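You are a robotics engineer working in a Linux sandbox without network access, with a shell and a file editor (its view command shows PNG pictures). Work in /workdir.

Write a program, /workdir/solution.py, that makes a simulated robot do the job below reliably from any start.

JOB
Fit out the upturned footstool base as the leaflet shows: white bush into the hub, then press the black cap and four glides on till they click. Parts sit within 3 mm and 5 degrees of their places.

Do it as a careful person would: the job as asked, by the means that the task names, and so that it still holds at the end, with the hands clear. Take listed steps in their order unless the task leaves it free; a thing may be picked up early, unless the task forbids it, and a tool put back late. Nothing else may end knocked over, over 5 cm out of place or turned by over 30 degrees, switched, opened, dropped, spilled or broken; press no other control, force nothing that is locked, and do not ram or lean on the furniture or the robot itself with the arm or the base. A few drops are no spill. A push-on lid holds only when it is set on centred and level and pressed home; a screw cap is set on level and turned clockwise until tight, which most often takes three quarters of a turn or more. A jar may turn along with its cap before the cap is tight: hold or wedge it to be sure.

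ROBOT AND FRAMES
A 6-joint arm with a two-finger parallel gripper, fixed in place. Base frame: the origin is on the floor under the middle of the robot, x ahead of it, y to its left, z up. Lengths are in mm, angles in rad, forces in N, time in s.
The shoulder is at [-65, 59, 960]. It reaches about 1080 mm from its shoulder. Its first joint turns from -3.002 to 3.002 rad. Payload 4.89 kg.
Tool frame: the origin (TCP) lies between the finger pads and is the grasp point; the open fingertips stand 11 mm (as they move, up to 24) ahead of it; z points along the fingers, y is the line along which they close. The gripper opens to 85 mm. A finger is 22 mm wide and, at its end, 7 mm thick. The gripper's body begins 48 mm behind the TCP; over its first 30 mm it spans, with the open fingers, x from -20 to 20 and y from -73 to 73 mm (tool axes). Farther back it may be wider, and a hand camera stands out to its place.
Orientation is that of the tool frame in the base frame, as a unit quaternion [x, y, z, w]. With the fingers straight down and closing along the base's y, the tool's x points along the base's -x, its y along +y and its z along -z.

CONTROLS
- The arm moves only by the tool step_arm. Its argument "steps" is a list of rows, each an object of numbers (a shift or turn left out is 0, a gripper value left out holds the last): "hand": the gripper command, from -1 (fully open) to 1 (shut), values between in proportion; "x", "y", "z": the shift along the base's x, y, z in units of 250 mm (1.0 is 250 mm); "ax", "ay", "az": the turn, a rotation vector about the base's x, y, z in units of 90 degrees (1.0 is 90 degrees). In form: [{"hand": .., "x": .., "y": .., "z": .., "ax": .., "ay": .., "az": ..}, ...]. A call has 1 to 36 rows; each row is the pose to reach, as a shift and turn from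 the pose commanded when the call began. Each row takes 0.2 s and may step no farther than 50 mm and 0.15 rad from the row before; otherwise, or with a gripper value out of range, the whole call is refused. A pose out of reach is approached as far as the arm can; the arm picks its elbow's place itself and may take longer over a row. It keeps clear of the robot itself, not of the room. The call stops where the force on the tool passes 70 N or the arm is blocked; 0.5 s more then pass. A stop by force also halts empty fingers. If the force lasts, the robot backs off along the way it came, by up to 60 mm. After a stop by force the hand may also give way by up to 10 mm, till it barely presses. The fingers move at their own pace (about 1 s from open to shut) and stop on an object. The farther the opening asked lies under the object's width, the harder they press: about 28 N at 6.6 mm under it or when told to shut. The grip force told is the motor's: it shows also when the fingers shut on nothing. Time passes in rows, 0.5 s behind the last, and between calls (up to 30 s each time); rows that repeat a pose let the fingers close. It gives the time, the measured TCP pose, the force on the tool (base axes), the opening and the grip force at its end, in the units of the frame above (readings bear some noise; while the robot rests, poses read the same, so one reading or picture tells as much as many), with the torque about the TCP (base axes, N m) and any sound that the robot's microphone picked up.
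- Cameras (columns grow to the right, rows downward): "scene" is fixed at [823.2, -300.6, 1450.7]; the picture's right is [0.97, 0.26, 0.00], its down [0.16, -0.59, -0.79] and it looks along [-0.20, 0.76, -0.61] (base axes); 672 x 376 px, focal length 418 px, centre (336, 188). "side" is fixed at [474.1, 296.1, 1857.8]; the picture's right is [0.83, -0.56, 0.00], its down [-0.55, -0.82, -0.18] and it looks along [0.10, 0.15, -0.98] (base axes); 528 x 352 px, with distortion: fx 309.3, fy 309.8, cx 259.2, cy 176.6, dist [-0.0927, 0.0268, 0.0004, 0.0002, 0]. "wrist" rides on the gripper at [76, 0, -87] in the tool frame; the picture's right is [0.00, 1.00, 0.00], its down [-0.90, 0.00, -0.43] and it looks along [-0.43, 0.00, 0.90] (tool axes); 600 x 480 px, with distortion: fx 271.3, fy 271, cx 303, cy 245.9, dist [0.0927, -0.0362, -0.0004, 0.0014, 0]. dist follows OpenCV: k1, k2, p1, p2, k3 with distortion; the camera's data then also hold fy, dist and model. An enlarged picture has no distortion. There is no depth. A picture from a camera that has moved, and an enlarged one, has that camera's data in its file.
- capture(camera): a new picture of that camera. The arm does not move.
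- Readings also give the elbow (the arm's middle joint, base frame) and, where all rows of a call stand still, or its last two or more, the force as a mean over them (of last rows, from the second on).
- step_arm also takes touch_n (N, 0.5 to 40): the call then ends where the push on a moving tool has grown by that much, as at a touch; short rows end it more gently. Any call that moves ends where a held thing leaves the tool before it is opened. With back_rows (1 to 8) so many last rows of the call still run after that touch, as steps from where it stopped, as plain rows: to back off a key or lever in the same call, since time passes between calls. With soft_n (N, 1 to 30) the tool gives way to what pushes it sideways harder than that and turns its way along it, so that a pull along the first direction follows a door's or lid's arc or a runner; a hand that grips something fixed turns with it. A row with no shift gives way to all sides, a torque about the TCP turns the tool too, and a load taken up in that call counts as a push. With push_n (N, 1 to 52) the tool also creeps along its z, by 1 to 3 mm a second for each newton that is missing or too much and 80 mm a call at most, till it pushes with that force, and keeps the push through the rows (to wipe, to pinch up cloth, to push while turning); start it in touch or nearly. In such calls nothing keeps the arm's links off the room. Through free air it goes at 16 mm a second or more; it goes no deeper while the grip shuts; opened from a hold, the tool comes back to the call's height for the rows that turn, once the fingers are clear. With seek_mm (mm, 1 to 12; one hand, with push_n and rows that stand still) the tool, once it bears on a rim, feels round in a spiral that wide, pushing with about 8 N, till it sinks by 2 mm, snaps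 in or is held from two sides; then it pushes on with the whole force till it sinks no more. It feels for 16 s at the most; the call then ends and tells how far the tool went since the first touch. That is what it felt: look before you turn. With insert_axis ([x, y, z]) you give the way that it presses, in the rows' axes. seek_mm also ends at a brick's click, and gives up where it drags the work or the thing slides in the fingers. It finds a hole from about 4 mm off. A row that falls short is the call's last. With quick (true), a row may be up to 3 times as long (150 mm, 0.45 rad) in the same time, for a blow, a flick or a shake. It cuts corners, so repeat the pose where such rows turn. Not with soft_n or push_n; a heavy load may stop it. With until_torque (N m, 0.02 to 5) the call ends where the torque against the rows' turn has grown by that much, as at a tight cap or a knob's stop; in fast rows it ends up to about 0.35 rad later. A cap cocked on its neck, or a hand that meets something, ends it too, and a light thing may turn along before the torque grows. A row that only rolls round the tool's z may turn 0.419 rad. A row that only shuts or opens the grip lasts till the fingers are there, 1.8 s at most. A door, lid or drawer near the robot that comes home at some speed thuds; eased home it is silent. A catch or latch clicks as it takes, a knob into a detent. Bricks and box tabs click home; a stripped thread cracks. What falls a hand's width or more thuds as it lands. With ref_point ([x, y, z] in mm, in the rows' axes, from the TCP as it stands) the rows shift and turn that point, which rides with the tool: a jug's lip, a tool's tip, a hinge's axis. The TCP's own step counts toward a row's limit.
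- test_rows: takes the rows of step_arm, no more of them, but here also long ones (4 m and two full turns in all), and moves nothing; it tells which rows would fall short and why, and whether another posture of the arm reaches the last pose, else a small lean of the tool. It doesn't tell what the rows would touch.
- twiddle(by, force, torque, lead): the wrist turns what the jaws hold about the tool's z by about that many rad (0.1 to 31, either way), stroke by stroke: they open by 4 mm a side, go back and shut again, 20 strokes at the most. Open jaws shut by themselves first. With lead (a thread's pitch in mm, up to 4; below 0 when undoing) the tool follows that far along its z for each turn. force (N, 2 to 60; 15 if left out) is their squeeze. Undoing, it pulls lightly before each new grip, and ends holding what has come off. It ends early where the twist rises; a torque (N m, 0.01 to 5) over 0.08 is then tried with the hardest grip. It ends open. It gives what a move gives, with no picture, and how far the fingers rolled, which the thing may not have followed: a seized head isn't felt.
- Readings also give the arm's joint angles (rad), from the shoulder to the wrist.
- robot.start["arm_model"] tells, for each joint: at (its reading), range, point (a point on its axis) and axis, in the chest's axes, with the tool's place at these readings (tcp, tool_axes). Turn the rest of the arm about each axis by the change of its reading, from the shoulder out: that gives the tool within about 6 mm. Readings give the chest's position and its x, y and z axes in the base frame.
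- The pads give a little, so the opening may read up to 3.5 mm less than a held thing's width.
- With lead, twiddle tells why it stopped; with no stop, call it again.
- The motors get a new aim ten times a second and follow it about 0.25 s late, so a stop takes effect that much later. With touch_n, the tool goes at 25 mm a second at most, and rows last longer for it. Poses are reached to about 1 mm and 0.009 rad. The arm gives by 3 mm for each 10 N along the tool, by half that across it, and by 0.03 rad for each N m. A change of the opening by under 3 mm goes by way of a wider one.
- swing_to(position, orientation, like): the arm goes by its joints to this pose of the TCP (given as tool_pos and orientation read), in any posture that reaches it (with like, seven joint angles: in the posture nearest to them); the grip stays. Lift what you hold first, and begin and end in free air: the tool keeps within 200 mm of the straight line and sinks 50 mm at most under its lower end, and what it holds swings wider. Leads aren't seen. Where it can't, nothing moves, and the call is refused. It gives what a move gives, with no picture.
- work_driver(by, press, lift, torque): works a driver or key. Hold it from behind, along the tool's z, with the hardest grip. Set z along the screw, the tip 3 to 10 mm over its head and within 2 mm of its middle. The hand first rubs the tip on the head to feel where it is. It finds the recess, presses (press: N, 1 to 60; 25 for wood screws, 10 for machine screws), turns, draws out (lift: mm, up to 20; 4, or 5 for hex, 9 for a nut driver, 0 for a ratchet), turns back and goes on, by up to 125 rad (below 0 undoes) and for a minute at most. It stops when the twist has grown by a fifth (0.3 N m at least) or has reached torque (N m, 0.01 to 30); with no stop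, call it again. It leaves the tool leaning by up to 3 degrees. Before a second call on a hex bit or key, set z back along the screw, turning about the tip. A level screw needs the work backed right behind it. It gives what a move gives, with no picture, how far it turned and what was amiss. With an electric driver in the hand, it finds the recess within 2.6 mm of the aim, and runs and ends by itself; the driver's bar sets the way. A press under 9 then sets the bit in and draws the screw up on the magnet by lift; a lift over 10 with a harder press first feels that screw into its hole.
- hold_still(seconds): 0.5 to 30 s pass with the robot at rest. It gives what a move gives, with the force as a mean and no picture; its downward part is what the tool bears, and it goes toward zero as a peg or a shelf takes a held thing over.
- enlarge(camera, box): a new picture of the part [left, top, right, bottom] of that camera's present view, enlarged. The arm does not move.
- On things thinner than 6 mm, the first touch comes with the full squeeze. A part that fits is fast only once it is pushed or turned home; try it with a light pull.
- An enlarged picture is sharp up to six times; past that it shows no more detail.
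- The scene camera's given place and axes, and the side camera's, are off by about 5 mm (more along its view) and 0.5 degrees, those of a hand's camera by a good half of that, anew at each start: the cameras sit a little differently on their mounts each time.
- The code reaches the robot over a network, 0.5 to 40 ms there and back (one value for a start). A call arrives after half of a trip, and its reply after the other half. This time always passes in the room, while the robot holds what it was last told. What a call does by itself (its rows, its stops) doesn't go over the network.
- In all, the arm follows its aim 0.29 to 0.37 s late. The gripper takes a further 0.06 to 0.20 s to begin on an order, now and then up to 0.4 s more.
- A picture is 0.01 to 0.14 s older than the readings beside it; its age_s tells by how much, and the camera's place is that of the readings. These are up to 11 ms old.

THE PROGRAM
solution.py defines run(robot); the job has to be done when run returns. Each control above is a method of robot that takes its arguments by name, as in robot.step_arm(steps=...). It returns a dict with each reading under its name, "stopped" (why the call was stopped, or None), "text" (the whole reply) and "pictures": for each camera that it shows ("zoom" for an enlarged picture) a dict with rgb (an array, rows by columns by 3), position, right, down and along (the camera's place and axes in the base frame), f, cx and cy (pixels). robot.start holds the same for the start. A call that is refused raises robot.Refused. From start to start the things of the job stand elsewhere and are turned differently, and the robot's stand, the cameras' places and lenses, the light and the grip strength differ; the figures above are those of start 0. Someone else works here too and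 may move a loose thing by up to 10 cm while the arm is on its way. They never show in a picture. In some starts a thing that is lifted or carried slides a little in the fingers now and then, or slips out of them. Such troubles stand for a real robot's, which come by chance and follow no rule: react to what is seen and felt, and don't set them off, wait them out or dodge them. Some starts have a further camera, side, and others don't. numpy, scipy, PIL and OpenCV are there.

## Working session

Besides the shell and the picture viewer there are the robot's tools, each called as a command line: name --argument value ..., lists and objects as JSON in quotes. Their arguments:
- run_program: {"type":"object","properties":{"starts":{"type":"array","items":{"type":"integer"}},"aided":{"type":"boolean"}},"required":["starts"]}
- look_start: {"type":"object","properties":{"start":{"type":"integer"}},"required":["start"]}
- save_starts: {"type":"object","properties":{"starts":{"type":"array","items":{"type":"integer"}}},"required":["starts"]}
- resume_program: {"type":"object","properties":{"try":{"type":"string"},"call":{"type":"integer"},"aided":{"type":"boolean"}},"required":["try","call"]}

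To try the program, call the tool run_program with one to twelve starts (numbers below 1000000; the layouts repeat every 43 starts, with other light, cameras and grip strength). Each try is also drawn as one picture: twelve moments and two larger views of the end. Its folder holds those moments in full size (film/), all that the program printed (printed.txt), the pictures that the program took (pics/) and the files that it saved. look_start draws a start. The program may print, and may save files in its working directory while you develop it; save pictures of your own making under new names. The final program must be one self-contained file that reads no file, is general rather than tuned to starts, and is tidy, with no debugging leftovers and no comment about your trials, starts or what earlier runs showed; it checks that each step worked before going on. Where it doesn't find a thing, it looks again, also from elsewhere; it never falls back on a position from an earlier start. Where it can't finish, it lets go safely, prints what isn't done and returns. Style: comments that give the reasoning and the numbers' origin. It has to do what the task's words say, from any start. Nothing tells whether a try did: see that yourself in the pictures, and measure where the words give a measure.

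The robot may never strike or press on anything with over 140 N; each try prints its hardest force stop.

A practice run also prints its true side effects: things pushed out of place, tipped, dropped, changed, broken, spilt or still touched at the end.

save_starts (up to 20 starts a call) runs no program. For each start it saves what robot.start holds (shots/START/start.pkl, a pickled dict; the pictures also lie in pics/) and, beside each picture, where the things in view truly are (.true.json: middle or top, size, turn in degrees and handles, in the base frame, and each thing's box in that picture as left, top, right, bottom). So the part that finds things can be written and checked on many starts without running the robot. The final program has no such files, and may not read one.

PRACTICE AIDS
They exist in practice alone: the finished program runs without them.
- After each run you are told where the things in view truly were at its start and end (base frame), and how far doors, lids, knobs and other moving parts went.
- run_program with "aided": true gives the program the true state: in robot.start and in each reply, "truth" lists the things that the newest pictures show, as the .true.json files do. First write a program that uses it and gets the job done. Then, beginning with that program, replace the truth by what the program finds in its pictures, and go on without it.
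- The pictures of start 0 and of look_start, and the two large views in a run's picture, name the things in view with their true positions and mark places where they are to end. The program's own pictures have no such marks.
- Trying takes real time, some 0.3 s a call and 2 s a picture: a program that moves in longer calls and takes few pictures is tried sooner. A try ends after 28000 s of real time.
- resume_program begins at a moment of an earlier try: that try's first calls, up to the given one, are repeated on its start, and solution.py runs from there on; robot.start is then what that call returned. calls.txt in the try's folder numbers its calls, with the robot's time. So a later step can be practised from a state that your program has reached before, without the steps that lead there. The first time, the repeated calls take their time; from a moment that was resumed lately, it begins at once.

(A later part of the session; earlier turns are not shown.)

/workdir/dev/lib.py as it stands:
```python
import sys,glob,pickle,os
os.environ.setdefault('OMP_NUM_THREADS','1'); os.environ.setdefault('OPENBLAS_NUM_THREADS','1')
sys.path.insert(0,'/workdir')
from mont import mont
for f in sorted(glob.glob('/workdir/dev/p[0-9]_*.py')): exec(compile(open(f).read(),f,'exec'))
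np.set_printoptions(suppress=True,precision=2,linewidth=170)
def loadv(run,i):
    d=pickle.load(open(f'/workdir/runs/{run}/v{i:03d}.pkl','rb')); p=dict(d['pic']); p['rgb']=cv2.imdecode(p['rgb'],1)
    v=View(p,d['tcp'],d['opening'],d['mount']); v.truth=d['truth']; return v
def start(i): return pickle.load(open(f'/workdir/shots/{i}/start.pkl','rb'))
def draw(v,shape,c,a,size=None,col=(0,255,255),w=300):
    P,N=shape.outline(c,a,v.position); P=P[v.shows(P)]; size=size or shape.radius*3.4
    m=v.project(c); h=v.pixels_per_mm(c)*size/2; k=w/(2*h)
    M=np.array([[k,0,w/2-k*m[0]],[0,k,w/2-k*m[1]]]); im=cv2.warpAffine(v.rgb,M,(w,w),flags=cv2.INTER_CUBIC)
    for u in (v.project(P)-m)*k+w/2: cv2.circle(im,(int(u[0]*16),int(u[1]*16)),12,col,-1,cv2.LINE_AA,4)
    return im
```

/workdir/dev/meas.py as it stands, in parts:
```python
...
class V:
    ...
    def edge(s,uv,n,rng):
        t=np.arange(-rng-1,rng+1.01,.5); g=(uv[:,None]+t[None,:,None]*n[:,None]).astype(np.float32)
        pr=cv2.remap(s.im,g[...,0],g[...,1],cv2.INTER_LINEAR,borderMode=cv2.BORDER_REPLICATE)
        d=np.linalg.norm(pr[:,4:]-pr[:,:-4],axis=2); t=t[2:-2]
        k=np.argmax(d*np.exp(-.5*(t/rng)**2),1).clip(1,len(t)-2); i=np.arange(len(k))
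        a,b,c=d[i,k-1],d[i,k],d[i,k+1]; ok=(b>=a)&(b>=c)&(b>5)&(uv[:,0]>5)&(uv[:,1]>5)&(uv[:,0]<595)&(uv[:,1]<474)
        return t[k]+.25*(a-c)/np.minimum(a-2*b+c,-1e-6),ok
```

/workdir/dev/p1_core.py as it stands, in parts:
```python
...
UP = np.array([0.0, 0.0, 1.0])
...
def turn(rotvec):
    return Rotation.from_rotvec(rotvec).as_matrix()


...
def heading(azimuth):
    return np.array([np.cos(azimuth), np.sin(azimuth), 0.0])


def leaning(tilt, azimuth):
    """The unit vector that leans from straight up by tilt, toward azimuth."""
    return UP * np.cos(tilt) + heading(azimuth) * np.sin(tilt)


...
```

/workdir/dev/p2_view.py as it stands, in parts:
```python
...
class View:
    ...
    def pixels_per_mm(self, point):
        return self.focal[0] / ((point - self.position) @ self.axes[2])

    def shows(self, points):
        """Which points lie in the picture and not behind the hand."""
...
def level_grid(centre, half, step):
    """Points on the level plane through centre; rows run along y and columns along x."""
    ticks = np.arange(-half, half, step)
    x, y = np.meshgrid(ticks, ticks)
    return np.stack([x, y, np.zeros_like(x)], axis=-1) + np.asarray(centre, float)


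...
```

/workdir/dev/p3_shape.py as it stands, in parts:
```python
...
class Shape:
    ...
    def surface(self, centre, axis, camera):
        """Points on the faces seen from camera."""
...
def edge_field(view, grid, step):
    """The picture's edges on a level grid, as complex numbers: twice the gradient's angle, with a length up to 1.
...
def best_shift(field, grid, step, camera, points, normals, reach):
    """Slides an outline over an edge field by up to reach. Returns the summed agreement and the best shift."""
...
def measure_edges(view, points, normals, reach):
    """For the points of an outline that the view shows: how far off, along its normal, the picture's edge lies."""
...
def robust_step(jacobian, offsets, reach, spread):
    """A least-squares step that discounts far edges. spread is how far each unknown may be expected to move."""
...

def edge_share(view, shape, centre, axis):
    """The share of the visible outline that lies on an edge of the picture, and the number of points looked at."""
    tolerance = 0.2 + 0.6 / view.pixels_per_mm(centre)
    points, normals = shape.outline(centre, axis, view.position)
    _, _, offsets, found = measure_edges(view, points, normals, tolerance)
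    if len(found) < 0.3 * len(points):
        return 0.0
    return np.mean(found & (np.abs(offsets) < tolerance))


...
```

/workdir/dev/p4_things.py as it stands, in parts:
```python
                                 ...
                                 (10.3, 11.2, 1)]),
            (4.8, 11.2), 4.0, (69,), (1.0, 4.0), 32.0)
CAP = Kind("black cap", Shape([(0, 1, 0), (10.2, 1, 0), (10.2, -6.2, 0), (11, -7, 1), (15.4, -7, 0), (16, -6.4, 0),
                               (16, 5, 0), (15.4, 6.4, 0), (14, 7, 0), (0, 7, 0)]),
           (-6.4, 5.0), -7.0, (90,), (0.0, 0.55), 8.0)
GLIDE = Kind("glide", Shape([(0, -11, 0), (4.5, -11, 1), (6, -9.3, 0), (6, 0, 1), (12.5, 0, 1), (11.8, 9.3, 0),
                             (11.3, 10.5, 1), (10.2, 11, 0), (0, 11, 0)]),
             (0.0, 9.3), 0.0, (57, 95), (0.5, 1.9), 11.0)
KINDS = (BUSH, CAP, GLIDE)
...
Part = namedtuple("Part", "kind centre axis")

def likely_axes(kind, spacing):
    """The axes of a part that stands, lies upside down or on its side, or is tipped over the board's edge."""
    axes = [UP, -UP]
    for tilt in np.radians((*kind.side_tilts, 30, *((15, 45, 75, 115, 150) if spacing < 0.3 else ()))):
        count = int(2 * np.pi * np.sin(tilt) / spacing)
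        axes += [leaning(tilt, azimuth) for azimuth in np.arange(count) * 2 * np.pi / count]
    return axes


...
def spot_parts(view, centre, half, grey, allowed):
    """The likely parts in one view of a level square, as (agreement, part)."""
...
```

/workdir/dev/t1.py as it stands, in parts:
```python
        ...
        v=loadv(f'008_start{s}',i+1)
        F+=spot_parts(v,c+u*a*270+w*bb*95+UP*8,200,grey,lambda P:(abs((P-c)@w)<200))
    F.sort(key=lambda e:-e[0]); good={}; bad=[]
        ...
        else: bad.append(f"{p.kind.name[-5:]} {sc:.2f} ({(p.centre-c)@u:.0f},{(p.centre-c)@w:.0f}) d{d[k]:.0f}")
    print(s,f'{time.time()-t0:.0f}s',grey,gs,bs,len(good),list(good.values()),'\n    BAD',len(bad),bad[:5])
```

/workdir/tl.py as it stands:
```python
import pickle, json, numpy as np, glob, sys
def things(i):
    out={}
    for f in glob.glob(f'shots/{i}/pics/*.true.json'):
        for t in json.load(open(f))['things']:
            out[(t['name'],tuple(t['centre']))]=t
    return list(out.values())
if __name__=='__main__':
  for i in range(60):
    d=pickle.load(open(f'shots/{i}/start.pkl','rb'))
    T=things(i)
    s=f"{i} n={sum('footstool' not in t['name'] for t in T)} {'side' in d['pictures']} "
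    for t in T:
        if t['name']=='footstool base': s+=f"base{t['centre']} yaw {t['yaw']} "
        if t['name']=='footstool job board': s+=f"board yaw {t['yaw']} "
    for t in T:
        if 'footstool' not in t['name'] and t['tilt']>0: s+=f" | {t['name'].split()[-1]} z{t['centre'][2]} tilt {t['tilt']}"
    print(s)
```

View /workdir/pics/a.png

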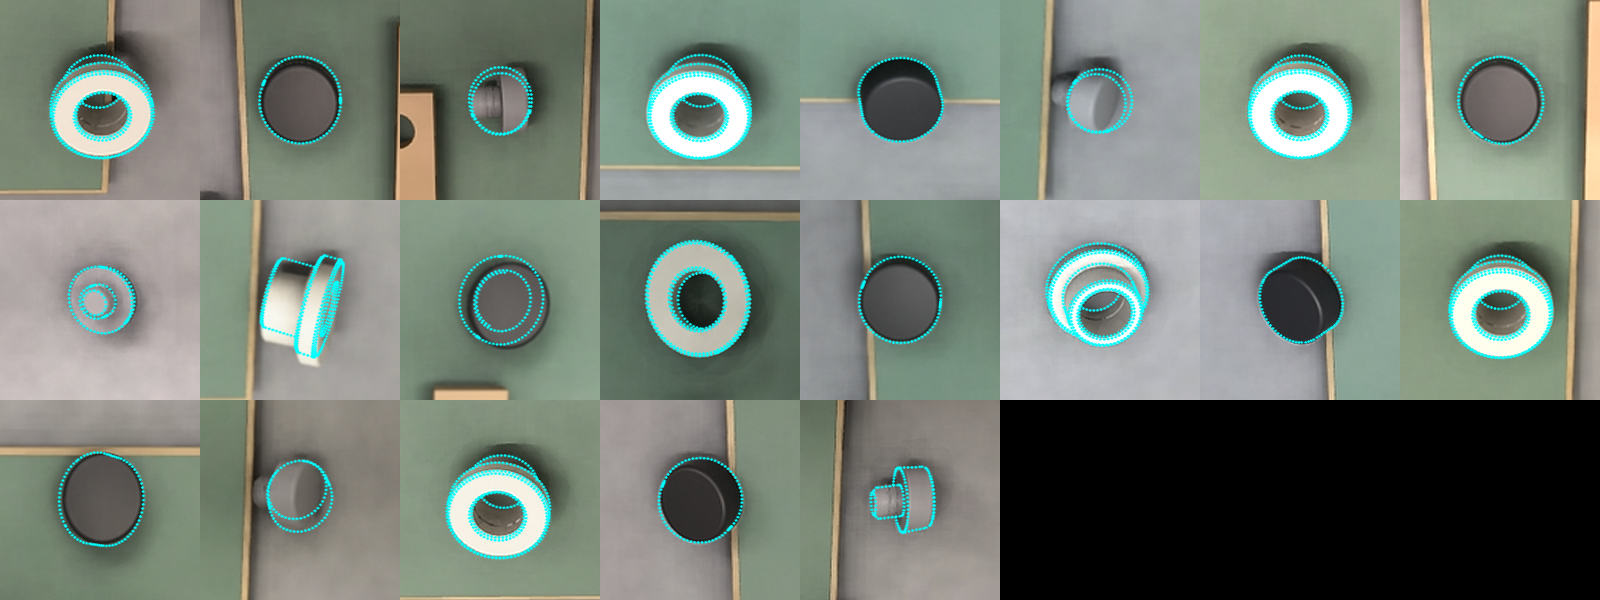

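```bash
cd /workdir/dev; python3 - <<'E'
s=open('p3_shape.py').read()
i=s.index('def edge_share')
s=s[:i]+'''def edge_hits(view, shape, centre, axis):
    """How many points of the outline lie on an edge of the picture, and how many should."""
    tolerance = 0.2 + 0.5 / view.pixels_per_mm(centre)
    points, normals = shape.outline(centre, axis, view.position)
    _, _, offsets, found = measure_edges(view, points, normals, tolerance)
    return np.sum(found & (np.abs(offsets) < tolerance)), max(len(found), 0.4 * len(points), 1)


class Fit(namedtuple("Fit", "centre axis hits count")):
    """A fitted pose, with how much of its outline was found."""

    @property
    def share(self):
        return self.hits / self.count

    @property
    def merit(self):
        """A pose that explains many edges beats one that explains a few of them as well."""
        return self.hits - 0.5 * self.count


def fit_shape(views, shape, centre, axis, spread=(3, 3, 3, 0.2, 0.2, 0.2), frame=np.eye(3), reach=2.5):
    """Pulls a shape's pose onto the edges in the views. spread holds shifts and turns in the axes of frame."""
    finest = 0.3 + 0.8 / views[0].pixels_per_mm(centre)
    for reach in np.geomspace(reach, finest, 8):
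        rows, offsets = [], []
        for view in views:
            points, normals, offset, found = measure_edges(view, *shape.outline(centre, axis, view.position), reach)
            rows.append(np.hstack([normals @ frame, np.cross(points - centre, normals) @ frame])[found])
            offsets.append(offset[found])
        step = robust_step(np.concatenate(rows), np.concatenate(offsets), reach, spread)
        centre, axis = centre + frame @ step[:3], turn(frame @ step[3:]) @ axis
    return Fit(centre, axis, *np.sum([edge_hits(view, shape, centre, axis) for view in views], axis=0))


FIXED = 1e-4      # the spread of an unknown that is not to move


def sight(view, shape, near, reach):
    """Finds an upright shape of known height within reach of a point."""
    grid = level_grid(near, shape.radius + reach + 16, 0.5)
    outline = shape.outline(near, UP, view.position)
    _, shift = best_shift(edge_field(view, grid, 0.5), grid, 0.5, view.position, *outline, reach)
    return fit_shape([view], shape, near + shift, UP, (3, 3, FIXED, FIXED, FIXED, FIXED), reach=1.2)
'''
open('p3_shape.py','w').write(s)
s=open('p4_things.py').read()
s=s.replace("(69,), (1.0, 4.0)","(69,), (1.15, 9.0)").replace("(0.0, 0.55)","(0.0, 0.8)").replace("(0.5, 1.9)","(0.7, 2.0)")
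i=s.index('def likely_axes')
s=s[:i]+'''def likely_axes(kind, any_way):
    """The axes of a part that stands, lies upside down or on its side, or is tipped over the board's edge."""
    axes = [UP, -UP]
    for tilt in np.radians((*kind.side_tilts, 30, *((15, 43, 78, 110, 130, 155) if any_way else ()))):
        count = int(24 * np.sin(tilt))
        axes += [leaning(tilt, azimuth) for azimuth in np.arange(count) * 2 * np.pi / count]
    return np.array(axes)


def scan(view, shape, axes, near, reach, step):
    """Slides each pose's outline around a point of one view. Returns their merits, agreements and best centres."""
    grid = level_grid(near, shape.radius * 1.6 + reach + 2, step)
    field = edge_field(view, grid, step)
    totals, counts, centres = [], [], []
    for axis in axes:
        points, normals = shape.outline(near, axis, view.position)
        total, shift = best_shift(field, grid, step, view.position, points, normals, reach)
        totals.append(total)
        counts.append(len(points))
        centres.append(near + shift)
    totals, counts = np.array(totals), np.array(counts)
    return totals - 0.2 * counts, totals / counts, np.array(centres)


def leaders(merits, axes, count):
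    """The indices of the best poses, leaving out those that are close to a better one."""
    chosen = []
    for k in np.argsort(-merits):
        if len(chosen) < count and all(axes[k] @ axes[other] < np.cos(0.4) for other in chosen):
            chosen.append(k)
    return chosen


def chroma(rgb):
    """Log colour ratios: (green against red and blue, red against blue)."""
    r, g, b = np.moveaxis(np.log(np.asarray(rgb) + 10.0), -1, 0)
    return np.stack([g - (r + b) / 2, r - b], axis=-1)


def untinted(rgb, grey):
    """Whether colours are the bench's grey or the bush's warm white, not the mat's green, brown or wood."""
    green, red = np.moveaxis(chroma(rgb) - grey, -1, 0)
    return (green < 0.075) & (green > -0.06 + 0.4 * np.maximum(red, 0)) & (np.abs(red) < 0.22)


def colour_fits(view, kind, pose, grey):
    """Whether the thing in this pose has the kind's colour."""
    points = kind.shape.surface(pose.centre, pose.axis, view.position)
    around = pose.centre + np.array([heading(a) * r for a in np.arange(24) * np.pi / 12 for r in (32, 42)])
    points, around = points[view.shows(points)], around[view.shows(around)]
    if len(points) < 8 or len(around) < 8:
        return False
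    colours = view.colours(points)
    # The lit faces tell the colour; sides and bores are in shade.
    ratio = np.percentile(colours.mean(axis=1), 80) / np.median(view.colours(around).mean(axis=1))
    return kind.brightness[0] < ratio < kind.brightness[1] and untinted(colours, grey).mean() > 0.6


def round_spots(view, centre, half, grey):
    """The points of a level square that have an untinted patch with edges all around it."""
    grid = level_grid(centre, half, 1.0)
    field = edge_field(view, grid, 1.0)
    # Whichever way a part lies, most of its outline runs round its centre, 9 to 21 mm out. A straight edge
    # touches such a ring on one side only, so the four sides are scored apart and the best one is left out.
    offset = level_grid(np.zeros(3), 24, 1.0)[1:, 1:]
    distance, bearing = np.linalg.norm(offset, axis=-1), np.arctan2(offset[..., 1], offset[..., 0])
    roundness = np.zeros(field.shape)
    for radius in (11.5, 15.5, 19.0):
        sides = []
        for side in np.arange(4) * np.pi / 2:
            arc = np.exp(-0.5 * ((distance - radius) / 2.0) ** 2) * (np.cos(bearing - side) > np.sqrt(0.5))
            sides.append(cv2.filter2D(field.real, -1, arc * np.cos(2 * bearing) / arc.sum())
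                         + cv2.filter2D(field.imag, -1, arc * np.sin(2 * bearing) / arc.sum()))
        roundness = np.maximum(roundness, np.sort(sides, axis=0)[:3].mean(axis=0))
    roundness *= ndimage.uniform_filter(untinted(view.colours(grid), grey).astype(float), 25) > 0.3
    return grid[(roundness == ndimage.maximum_filter(roundness, 21)) & (roundness > 0.08)]


def identify(view, near, grey):
    """The part that one view shows at a spot, as (fit, kind), or None."""
    found = []
    for kind in KINDS:
        axes = likely_axes(kind, False)
        merits, agreements, centres = scan(view, kind.shape, axes, near, 10, 0.8)
        for k in leaders(merits, axes, 4):
            if agreements[k] > 0.25 and colour_fits(view, kind, Part(kind, centres[k], axes[k]), grey):
                fit = fit_shape([view], kind.shape, centres[k], axes[k], (3, 3, FIXED, 0.2, 0.2, 0.2))
                if fit.share > 0.45:
                    found.append((fit, kind))
    return max(found, key=lambda entry: entry[0].merit, default=None)
'''
open('p4_things.py','w').write(s)
s=open('t1.py').read()
s=s.replace("F+=spot_parts(v,c+u*a*270+w*bb*95+UP*8,200,grey,lambda P:(abs((P-c)@w)<200))","""S=[q for q in round_spots(v,c+u*a*270+w*bb*95+UP*8,200,grey) if abs((q-c)@w)<200]; ns+=len(S)
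        F+=[(e[0].share,Part(e[1],e[0].centre,e[0].axis)) for e in [identify(v,q,grey) for q in S] if e]""").replace("F=[];","F=[]; ns=0;").replace("grey,gs,bs,","ns,")
open('t1.py','w').write(s)
E
python3 t1.py 1 6 8 13 16 > /tmp/o1 & python3 t1.py 20 28 33 37 42; wait; cat /tmp/o1
```

```text
20 14s 25 5 ['k cap 0.75 1/0', 'glide 0.55 41/0', 'glide 0.55 55/0', 'glide 0.50 39/0', ' bush 0.46 2/0'] 
    BAD 0 []
28 27s 55 5 ['k cap 0.72 32/31', 'glide 0.57 9/0', 'glide 0.51 176/0', 'glide 0.46 10/0', 'glide 0.46 9/0'] 
    BAD 18 ['k cap 0.88 (-448,178) d135', 'glide 0.62 (-363,75) d4', 'glide 0.62 (-241,-180) d88', 'glide 0.60 (284,-180) d276', 'glide 0.58 (284,-180) d276']
33 26s 57 2 ['glide 0.58 53/0', ' bush 0.52 2/0'] 
    BAD 6 ['glide 0.50 (206,-183) d59', 'glide 0.50 (172,-181) d89', 'glide 0.50 (319,-28) d67', 'glide 0.48 (236,-183) d38', 'glide 0.47 (322,45) d138']
37 30s 63 4 ['glide 0.63 13/180', 'k cap 0.51 34/35', 'glide 0.48 28/0', 'glide 0.48 176/0'] 
    BAD 8 ['k cap 0.63 (439,136) d202', 'glide 0.61 (166,-178) d95', 'k cap 0.57 (-91,155) d187', 'k cap 0.56 (432,193) d242', 'k cap 0.51 (-97,159) d186']
42 16s 25 5 ['k cap 0.72 23/27', 'glide 0.59 56/0', ' bush 0.58 1/0', 'glide 0.47 27/0', 'glide 0.46 99/95'] 
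    BAD 3 ['k cap 0.57 (-98,154) d129', 'k cap 0.51 (442,156) d202', 'glide 0.46 (168,174) d73']
1 29s 61 5 ['k cap 0.77 16/0', 'glide 0.66 59/0', 'glide 0.65 36/0', ' bush 0.55 1/0', 'glide 0.45 94/95'] 
    BAD 8 ['glide 0.62 (175,-176) d158', 'glide 0.60 (-288,-176) d89', 'k cap 0.53 (441,148) d196', 'glide 0.51 (-223,-178) d102', 'glide 0.49 (318,-27) d20']
6 26s 50 1 [' bush 0.53 3/0'] 
    BAD 6 ['glide 0.58 (-246,-179) d68', 'glide 0.53 (130,-181) d116', 'glide 0.50 (-141,-179) d166', 'glide 0.49 (-323,-103) d44', 'glide 0.46 (170,-181) d77']
8 27s 58 5 ['k cap 1.00 26/0', 'glide 0.63 17/180', ' bush 0.55 2/0', 'glide 0.50 37/0', 'glide 0.45 177/0'] 
    BAD 7 ['k cap 0.91 (-451,176) d209', 'glide 0.59 (127,-176) d195', 'glide 0.59 (-317,20) d62', 'glide 0.50 (-317,137) d73', 'glide 0.49 (-317,-31) d31']
13 26s 52 1 ['glide 0.45 164/0'] 
    BAD 6 ['k cap 0.70 (95,182) d184', 'k cap 0.62 (-457,182) d144', 'glide 0.58 (-245,189) d22', 'glide 0.57 (243,189) d49', 'glide 0.49 (-315,-47) d139']
16 15s 23 2 ['glide 0.61 51/0', 'k cap 0.58 27/0'] 
    BAD 1 ['glide 0.48 (-320,-51) d48']
```

```bash
cd /workdir; ls; ls dev runs; wc -l dev/*.py
```

```text
dev
mont.py
pics
runs
shots
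solution.py
start0
tl.py
dev:
collect.py
dbg.py
kit0.py
lib.py
m1.py
meas.py
p1_core.py
p2_view.py
p3_shape.py
p4_things.py
t1.py
t2.py

runs:
004_start0
005_start0
005_start1
005_start17
005_start28
005_start8
005_start9
006_start0
007_start0
008_start1
008_start13
008_start16
008_start20
008_start28
008_start33
008_start37
008_start42
008_start6
008_start8
   25 dev/collect.py
   13 dev/dbg.py
   39 dev/kit0.py
   16 dev/lib.py
   31 dev/m1.py
   19 dev/meas.py
  203 dev/p1_core.py
   86 dev/p2_view.py
  180 dev/p3_shape.py
  127 dev/p4_things.py
   20 dev/t1.py
   14 dev/t2.py
  773 total
```

```bash
cd /workdir; cat dev/p1_core.py dev/p2_view.py
```

```text
"""Fit out the upturned footstool base: bush into the hub, cap onto the post, four glides into the ring.

Every part and every seat is a solid of revolution with crisp rims, so all of them are found the same way: the
outline of a known profile is matched to the edges in enlarged pictures of the wrist camera. The base serves as the
target that calibrates that camera. A part that does not stand upright is turned in steps, by gripping it with the
hand leaning one way and setting it down with the hand leaning the other way.

Lengths are in mm and angles in rad. Sizes of the parts and the base were measured in calibrated pictures; those of
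the hand come from the robot's description.
"""
from collections import namedtuple

import cv2
import numpy as np
from scipy import fft, ndimage
from scipy.spatial.transform import Rotation

UP = np.array([0.0, 0.0, 1.0])


class Trouble(Exception):
    """A step did not work out, and the job cannot go on from here."""


def unit(v):
    v = np.asarray(v, float)
    return v / np.maximum(np.linalg.norm(v, axis=-1, keepdims=True), 1e-9)


def turn(rotvec):
    return Rotation.from_rotvec(rotvec).as_matrix()


def angle_between(a, b):
    return np.arccos(np.clip(np.sum(unit(a) * unit(b), axis=-1), -1, 1))


def heading(azimuth):
    return np.array([np.cos(azimuth), np.sin(azimuth), 0.0])


def leaning(tilt, azimuth):
    """The unit vector that leans from straight up by tilt, toward azimuth."""
    return UP * np.cos(tilt) + heading(azimuth) * np.sin(tilt)


def frame_about(axis):
    """A rotation matrix whose third column is axis."""
    side = unit(np.cross([0.0, 1.0, 0.0] if abs(axis[1]) < 0.9 else [1.0, 0.0, 0.0], axis))
    return np.column_stack([side, np.cross(axis, side), axis])


def attitude(camera_side, pointing=-UP):
    """The tool's axes when the fingers point along pointing and the camera (tool x) is toward camera_side."""
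    y = unit(np.cross(pointing, camera_side))
    return np.column_stack([np.cross(y, pointing), y, pointing])


# ------------------------------------------------------------------------------------------------------------ the arm

CAMERA_AT = np.array([76.3, 0.0, -86.5])                     # the wrist camera in the tool frame
CAMERA_AXES = np.array([[0, 1, 0], [-0.9026, 0, -0.4305], [-0.4305, 0, 0.9026]])    # its right, down and along
FULL_OPENING = 85.0
PAD_HALF_WIDTH = 11.0


def fingertip(opening):
    """How far the fingertips stand ahead of the TCP: each rides on a 57 mm link, from 24 (shut) to 11 (open)."""
    return 24.0 - 57.0 + np.sqrt(57.0 ** 2 - (opening / 2 - 5.0) ** 2)


def finger_boxes(opening):
    """The pads, their backings, the links and the palm, as (lowest corner, highest corner) in the tool frame."""
    y, z = opening / 2, fingertip(opening)
    one_side = [((-11, y, z - 38), (11, y + 7, z)), ((-9, y + 7, z - 38), (9, y + 15, z - 5)),
                ((-15, y, z - 55), (15, y + 24, z - 34)), ((-20, 0, -78), (20, max(y + 31, 63), z - 62))]
    boxes = np.array(one_side, float)
    return np.concatenate([boxes, np.sort(boxes * [1, -1, 1], axis=1)])


class Arm:
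    """Moves the tool along checked straight lines and keeps track of the pose that is commanded."""

    ROW_SHIFT, ROW_TURN = 40.0, 0.13      # a little under what a row may step (50 mm, 0.15 rad)

    def __init__(self, robot):
        self.robot = robot
        self.opening = FULL_OPENING       # the opening that is asked for
        self._read(robot.start)
        self.aim_p, self.aim_R = self.p, self.R
        model = robot.start["arm_model"]
        at, axes = np.array(model["point"]), np.array(model["axis"])
        self.root = at[0] + robot.start["chest position"]
        self.offset = (at[5] - at[0]) @ axes[1]                    # of the wrist, sideways from the arm's plane
        self.wrist_link = abs((at[6] - at[5]) @ axes[5])
        self.hand_length = (model["tcp"] - at[5]) @ axes[6]
        self.upper_arm, self.forearm = (np.linalg.norm(np.cross(at[b] - at[a], axes[1])) for a, b in ((1, 3), (3, 4)))
        self.roll_limit = model["range"][6][1] - 0.12

    def _read(self, reply):
        self.reply = reply
        self.p = np.array(reply["tool_pos"], float)
        self.R = Rotation.from_quat(reply["orientation"]).as_matrix()
        self.width = reply["grip_width"]
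        self.force = np.array(reply.get("mean force", reply["force"]), float)

    def _wrist(self, p, pointing):
        """The wrist's centre, the shoulder's axis and the direction of the link that ends at the wrist's centre."""
        centre = p - self.hand_length * pointing
        out = centre - self.root
        swing = np.arctan2(out[1], out[0]) - np.arcsin(min(1.0, self.offset / np.hypot(out[0], out[1])))
        across = heading(swing + np.pi / 2)
        return centre, across, unit(np.cross(pointing, across))

    def roll(self, p, R):
        """The last joint's angle in this pose; it is 0 with the camera toward the robot."""
        link = self._wrist(p, R[:, 2])[2]
        return np.arctan2(link @ R[:, 1], -link @ R[:, 0])

    def rolled(self, p, pointing, roll):
        return attitude(turn(pointing * roll) @ -self._wrist(p, pointing)[2], pointing)

    def slack(self, p, R):
        """How much farther the arm could stretch in this pose."""
        centre, across, link = self._wrist(p, R[:, 2])
        return self.upper_arm + self.forearm - np.linalg.norm(
            centre - self.wrist_link * link - self.offset * across - self.root)

    def reaches(self, p, R):
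        """Whether the pose can be taken with the elbow still bent and the last joint off its stops."""
        return 10 < self.slack(p, R) < 520 and abs(self.roll(p, R)) < self.roll_limit

    def link_balls(self, p, R):
        """Balls (x, y, z, radius) around the wrist's housings and the lower half of the forearm."""
        centre, across, link = self._wrist(p, R[:, 2])
        knuckle = centre - self.wrist_link * link
        end = knuckle - self.offset * across
        span = min(np.linalg.norm(end - self.root), self.upper_arm + self.forearm - 1)
        bend = np.arccos((span ** 2 + self.forearm ** 2 - self.upper_arm ** 2) / (2 * span * self.forearm))
        back = turn(across * bend) @ unit(self.root - end)
        spots = [centre - 20 * R[:, 2], centre + 45 * R[:, 2], (centre + knuckle) / 2, knuckle - 15 * link,
                 (knuckle + end) / 2, end - 15 * across, end + 70 * back, end + 140 * back, end + 210 * back]
        return np.column_stack([spots, [62, 50, 50, 62, 50, 62, 48, 48, 48]])

    def line(self, p, R, start=None, shift=ROW_SHIFT):
        """The poses on the straight way to (p, R). The last joint turns evenly, so it never crosses its stop."""
        p0, R0 = start or (self.aim_p, self.aim_R)
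        roll0, roll1 = self.roll(p0, R0), self.roll(p, R)
        count = max(1, int(np.ceil(np.linalg.norm(p - p0) / shift)))
        while True:
            poses = [(p0, R0)]
            for t in np.arange(1, count + 1) / count:
                at = p0 + t * (p - p0)
                poses.append((at, self.rolled(at, unit(R0[:, 2] + t * (R[:, 2] - R0[:, 2])), roll0 + t * (roll1 - roll0))))
            steepest = max(Rotation.from_matrix(b[1] @ a[1].T).magnitude() for a, b in zip(poses, poses[1:]))
            if steepest <= self.ROW_TURN:
                return poses[1:]
            count = max(count + 1, int(count * steepest / self.ROW_TURN))

    def _step(self, poses, **options):
        """One call of step_arm. Returns whether it ran to its end."""
        rows = []
        for p, R in poses:
            shift = (p - self.aim_p) / 250
            spin = Rotation.from_matrix(R @ self.aim_R.T).as_rotvec() / (np.pi / 2)
            values = [1 - 2 * self.opening / FULL_OPENING, *shift, *spin]
            rows.append(dict(zip(("hand", "x", "y", "z", "ax", "ay", "az"), map(float, values))))
        self._read(self.robot.step_arm(steps=rows, **options))
        if self.reply["stopped"] is None and not {"push_n", "soft_n"} & set(options):
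            self.aim_p, self.aim_R = poses[-1]
            return True
        # A stopped or yielding call leaves the command where the tool is.
        self.aim_p = self.p
        self.aim_R = min((R for _, R in poses), key=lambda R: np.linalg.norm(R - self.R))
        if np.linalg.norm(self.aim_R - self.R) > 0.03:
            self.aim_R = self.R
        return self.reply["stopped"] is None

    def follow(self, poses, **options):
        """Runs through the poses, 20 rows a call so that no call turns by 180 degrees. False if it was stopped."""
        return all(self._step(poses[i:i + 20], **options) for i in range(0, len(poses), 20))

    def move(self, p, R=None, shift=ROW_SHIFT, **options):
        return self.follow(self.line(np.asarray(p, float), self.aim_R if R is None else R, shift=shift), **options)

    def trim(self, p, R=None):
        """Moves to p in free air and corrects by the reading, since one move only lands within about 1 mm."""
        if not self.move(p, R):
            return False
        for _ in range(3):
            error = self.p - p
            if np.linalg.norm(error) < 0.7:
                break
            self.aim_p = self.aim_p + 0.7 * error
            self.move(p)
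        return True

    def rest(self, rows=2, **options):
        return self._step([(self.aim_p, self.aim_R)] * rows, **options)

    def grip(self, opening):
        self.opening = float(np.clip(opening, 0, FULL_OPENING))
        return self.rest()


# ----------------------------------------------------------------------------------------------------------- pictures

class View:
    """A picture with its camera's pose. A view of the wrist camera also knows where the fingers are."""

    def __init__(self, picture, tcp=None, opening=None, mount=None):
        self.rgb = picture["rgb"]
        self.size = np.array(self.rgb.shape[1::-1])
        self.smooth = cv2.GaussianBlur(self.rgb.astype(np.float32), (0, 0), 0.9)
        self.focal = np.array([picture["f"], picture.get("fy", picture["f"])], float)
        self.centre = np.array([picture["cx"], picture["cy"]], float) - 0.5     # pixel 0 spans 0 to 1
        self.dist = picture.get("dist")
        self.told_position = np.array(picture["position"], float)
        self.told_axes = unit([picture["right"], picture["down"], picture["along"]])
        self.tcp, self.opening = tcp, opening
        self.tool = self.told_axes.T @ CAMERA_AXES      # steadier than the orientation reading
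        self.remount(np.zeros(6) if mount is None else mount)

    def remount(self, mount):
        """Applies the mounting error: a shift and a rotation vector, in the camera's axes."""
        self.position = self.told_position + mount[:3] @ self.told_axes
        self.axes = turn(mount[3:]).T @ self.told_axes

    def project(self, points):
        local = (points - self.position) @ self.axes.T
        xy = local[..., :2] / np.maximum(local[..., 2:], 1.0)
        if self.dist is not None:
            r2 = np.minimum(np.sum(xy ** 2, axis=-1, keepdims=True), 2.5)
            xy = xy * (1 + self.dist[0] * r2 + self.dist[1] * r2 ** 2)
        return xy * self.focal + self.centre

    def pixels_per_mm(self, point):
        return self.focal[0] / ((point - self.position) @ self.axes[2])

    def shows(self, points):
        """Which points lie in the picture and not behind the hand."""
        uv = self.project(points)
        seen = np.all((uv > 2) & (uv < self.size - 3), axis=-1)
        if self.tcp is not None:
            eye = ((self.position - self.tcp) @ self.tool).astype(np.float32)
            ray = ((points - self.position) @ self.tool).astype(np.float32)
            ray[np.abs(ray) < 1e-6] = 1e-6
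            for low, high in finger_boxes(self.opening).astype(np.float32):
                a, b = (low - 0.5 - eye) / ray, (high + 0.5 - eye) / ray
                enter, leave = np.minimum(a, b).max(axis=-1), np.maximum(a, b).min(axis=-1)
                seen &= ~((enter < leave) & (enter < 1) & (leave > 0))
        return seen

    def colours(self, points):
        uv = self.project(points).astype(np.float32).reshape(-1, points.shape[-2], 2)
        out = cv2.remap(self.smooth, uv[..., 0], uv[..., 1], cv2.INTER_LINEAR, borderMode=cv2.BORDER_REPLICATE)
        return out.reshape(points.shape)


def level_grid(centre, half, step):
    """Points on the level plane through centre; rows run along y and columns along x."""
    ticks = np.arange(-half, half, step)
    x, y = np.meshgrid(ticks, ticks)
    return np.stack([x, y, np.zeros_like(x)], axis=-1) + np.asarray(centre, float)


class Eye:
    """The wrist camera, with its mounting error once that is known."""

    def __init__(self, arm):
        self.arm = arm
        self.mount = np.zeros(6)
        self.lens = arm.robot.start["pictures"]["wrist"]

    def whole(self):
        return self._view(self.arm.robot.capture(camera="wrist"), "wrist")

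    def close(self, point, span):
        """An enlarged picture of span mm around point."""
        local = CAMERA_AXES @ ((point - self.arm.p) @ self.arm.R - CAMERA_AT)
        size = np.array(self.lens["rgb"].shape[1::-1])
        middle = local[:2] / local[2] * self.lens["f"] + [self.lens["cx"], self.lens["cy"]]
        half = size / 2 * np.clip(self.lens["f"] * span / local[2] / size[1], 1 / 6, 1)    # sharp up to six times
        middle = np.clip(middle, half, size - half)
        box = [int(round(v)) for v in (*(middle - half), *(middle + half))]
        return self._view(self.arm.robot.enlarge(camera="wrist", box=box), "zoom")

    def _view(self, reply, key):
        return View(reply["pictures"][key], self.arm.p, self.arm.width, self.mount)
```

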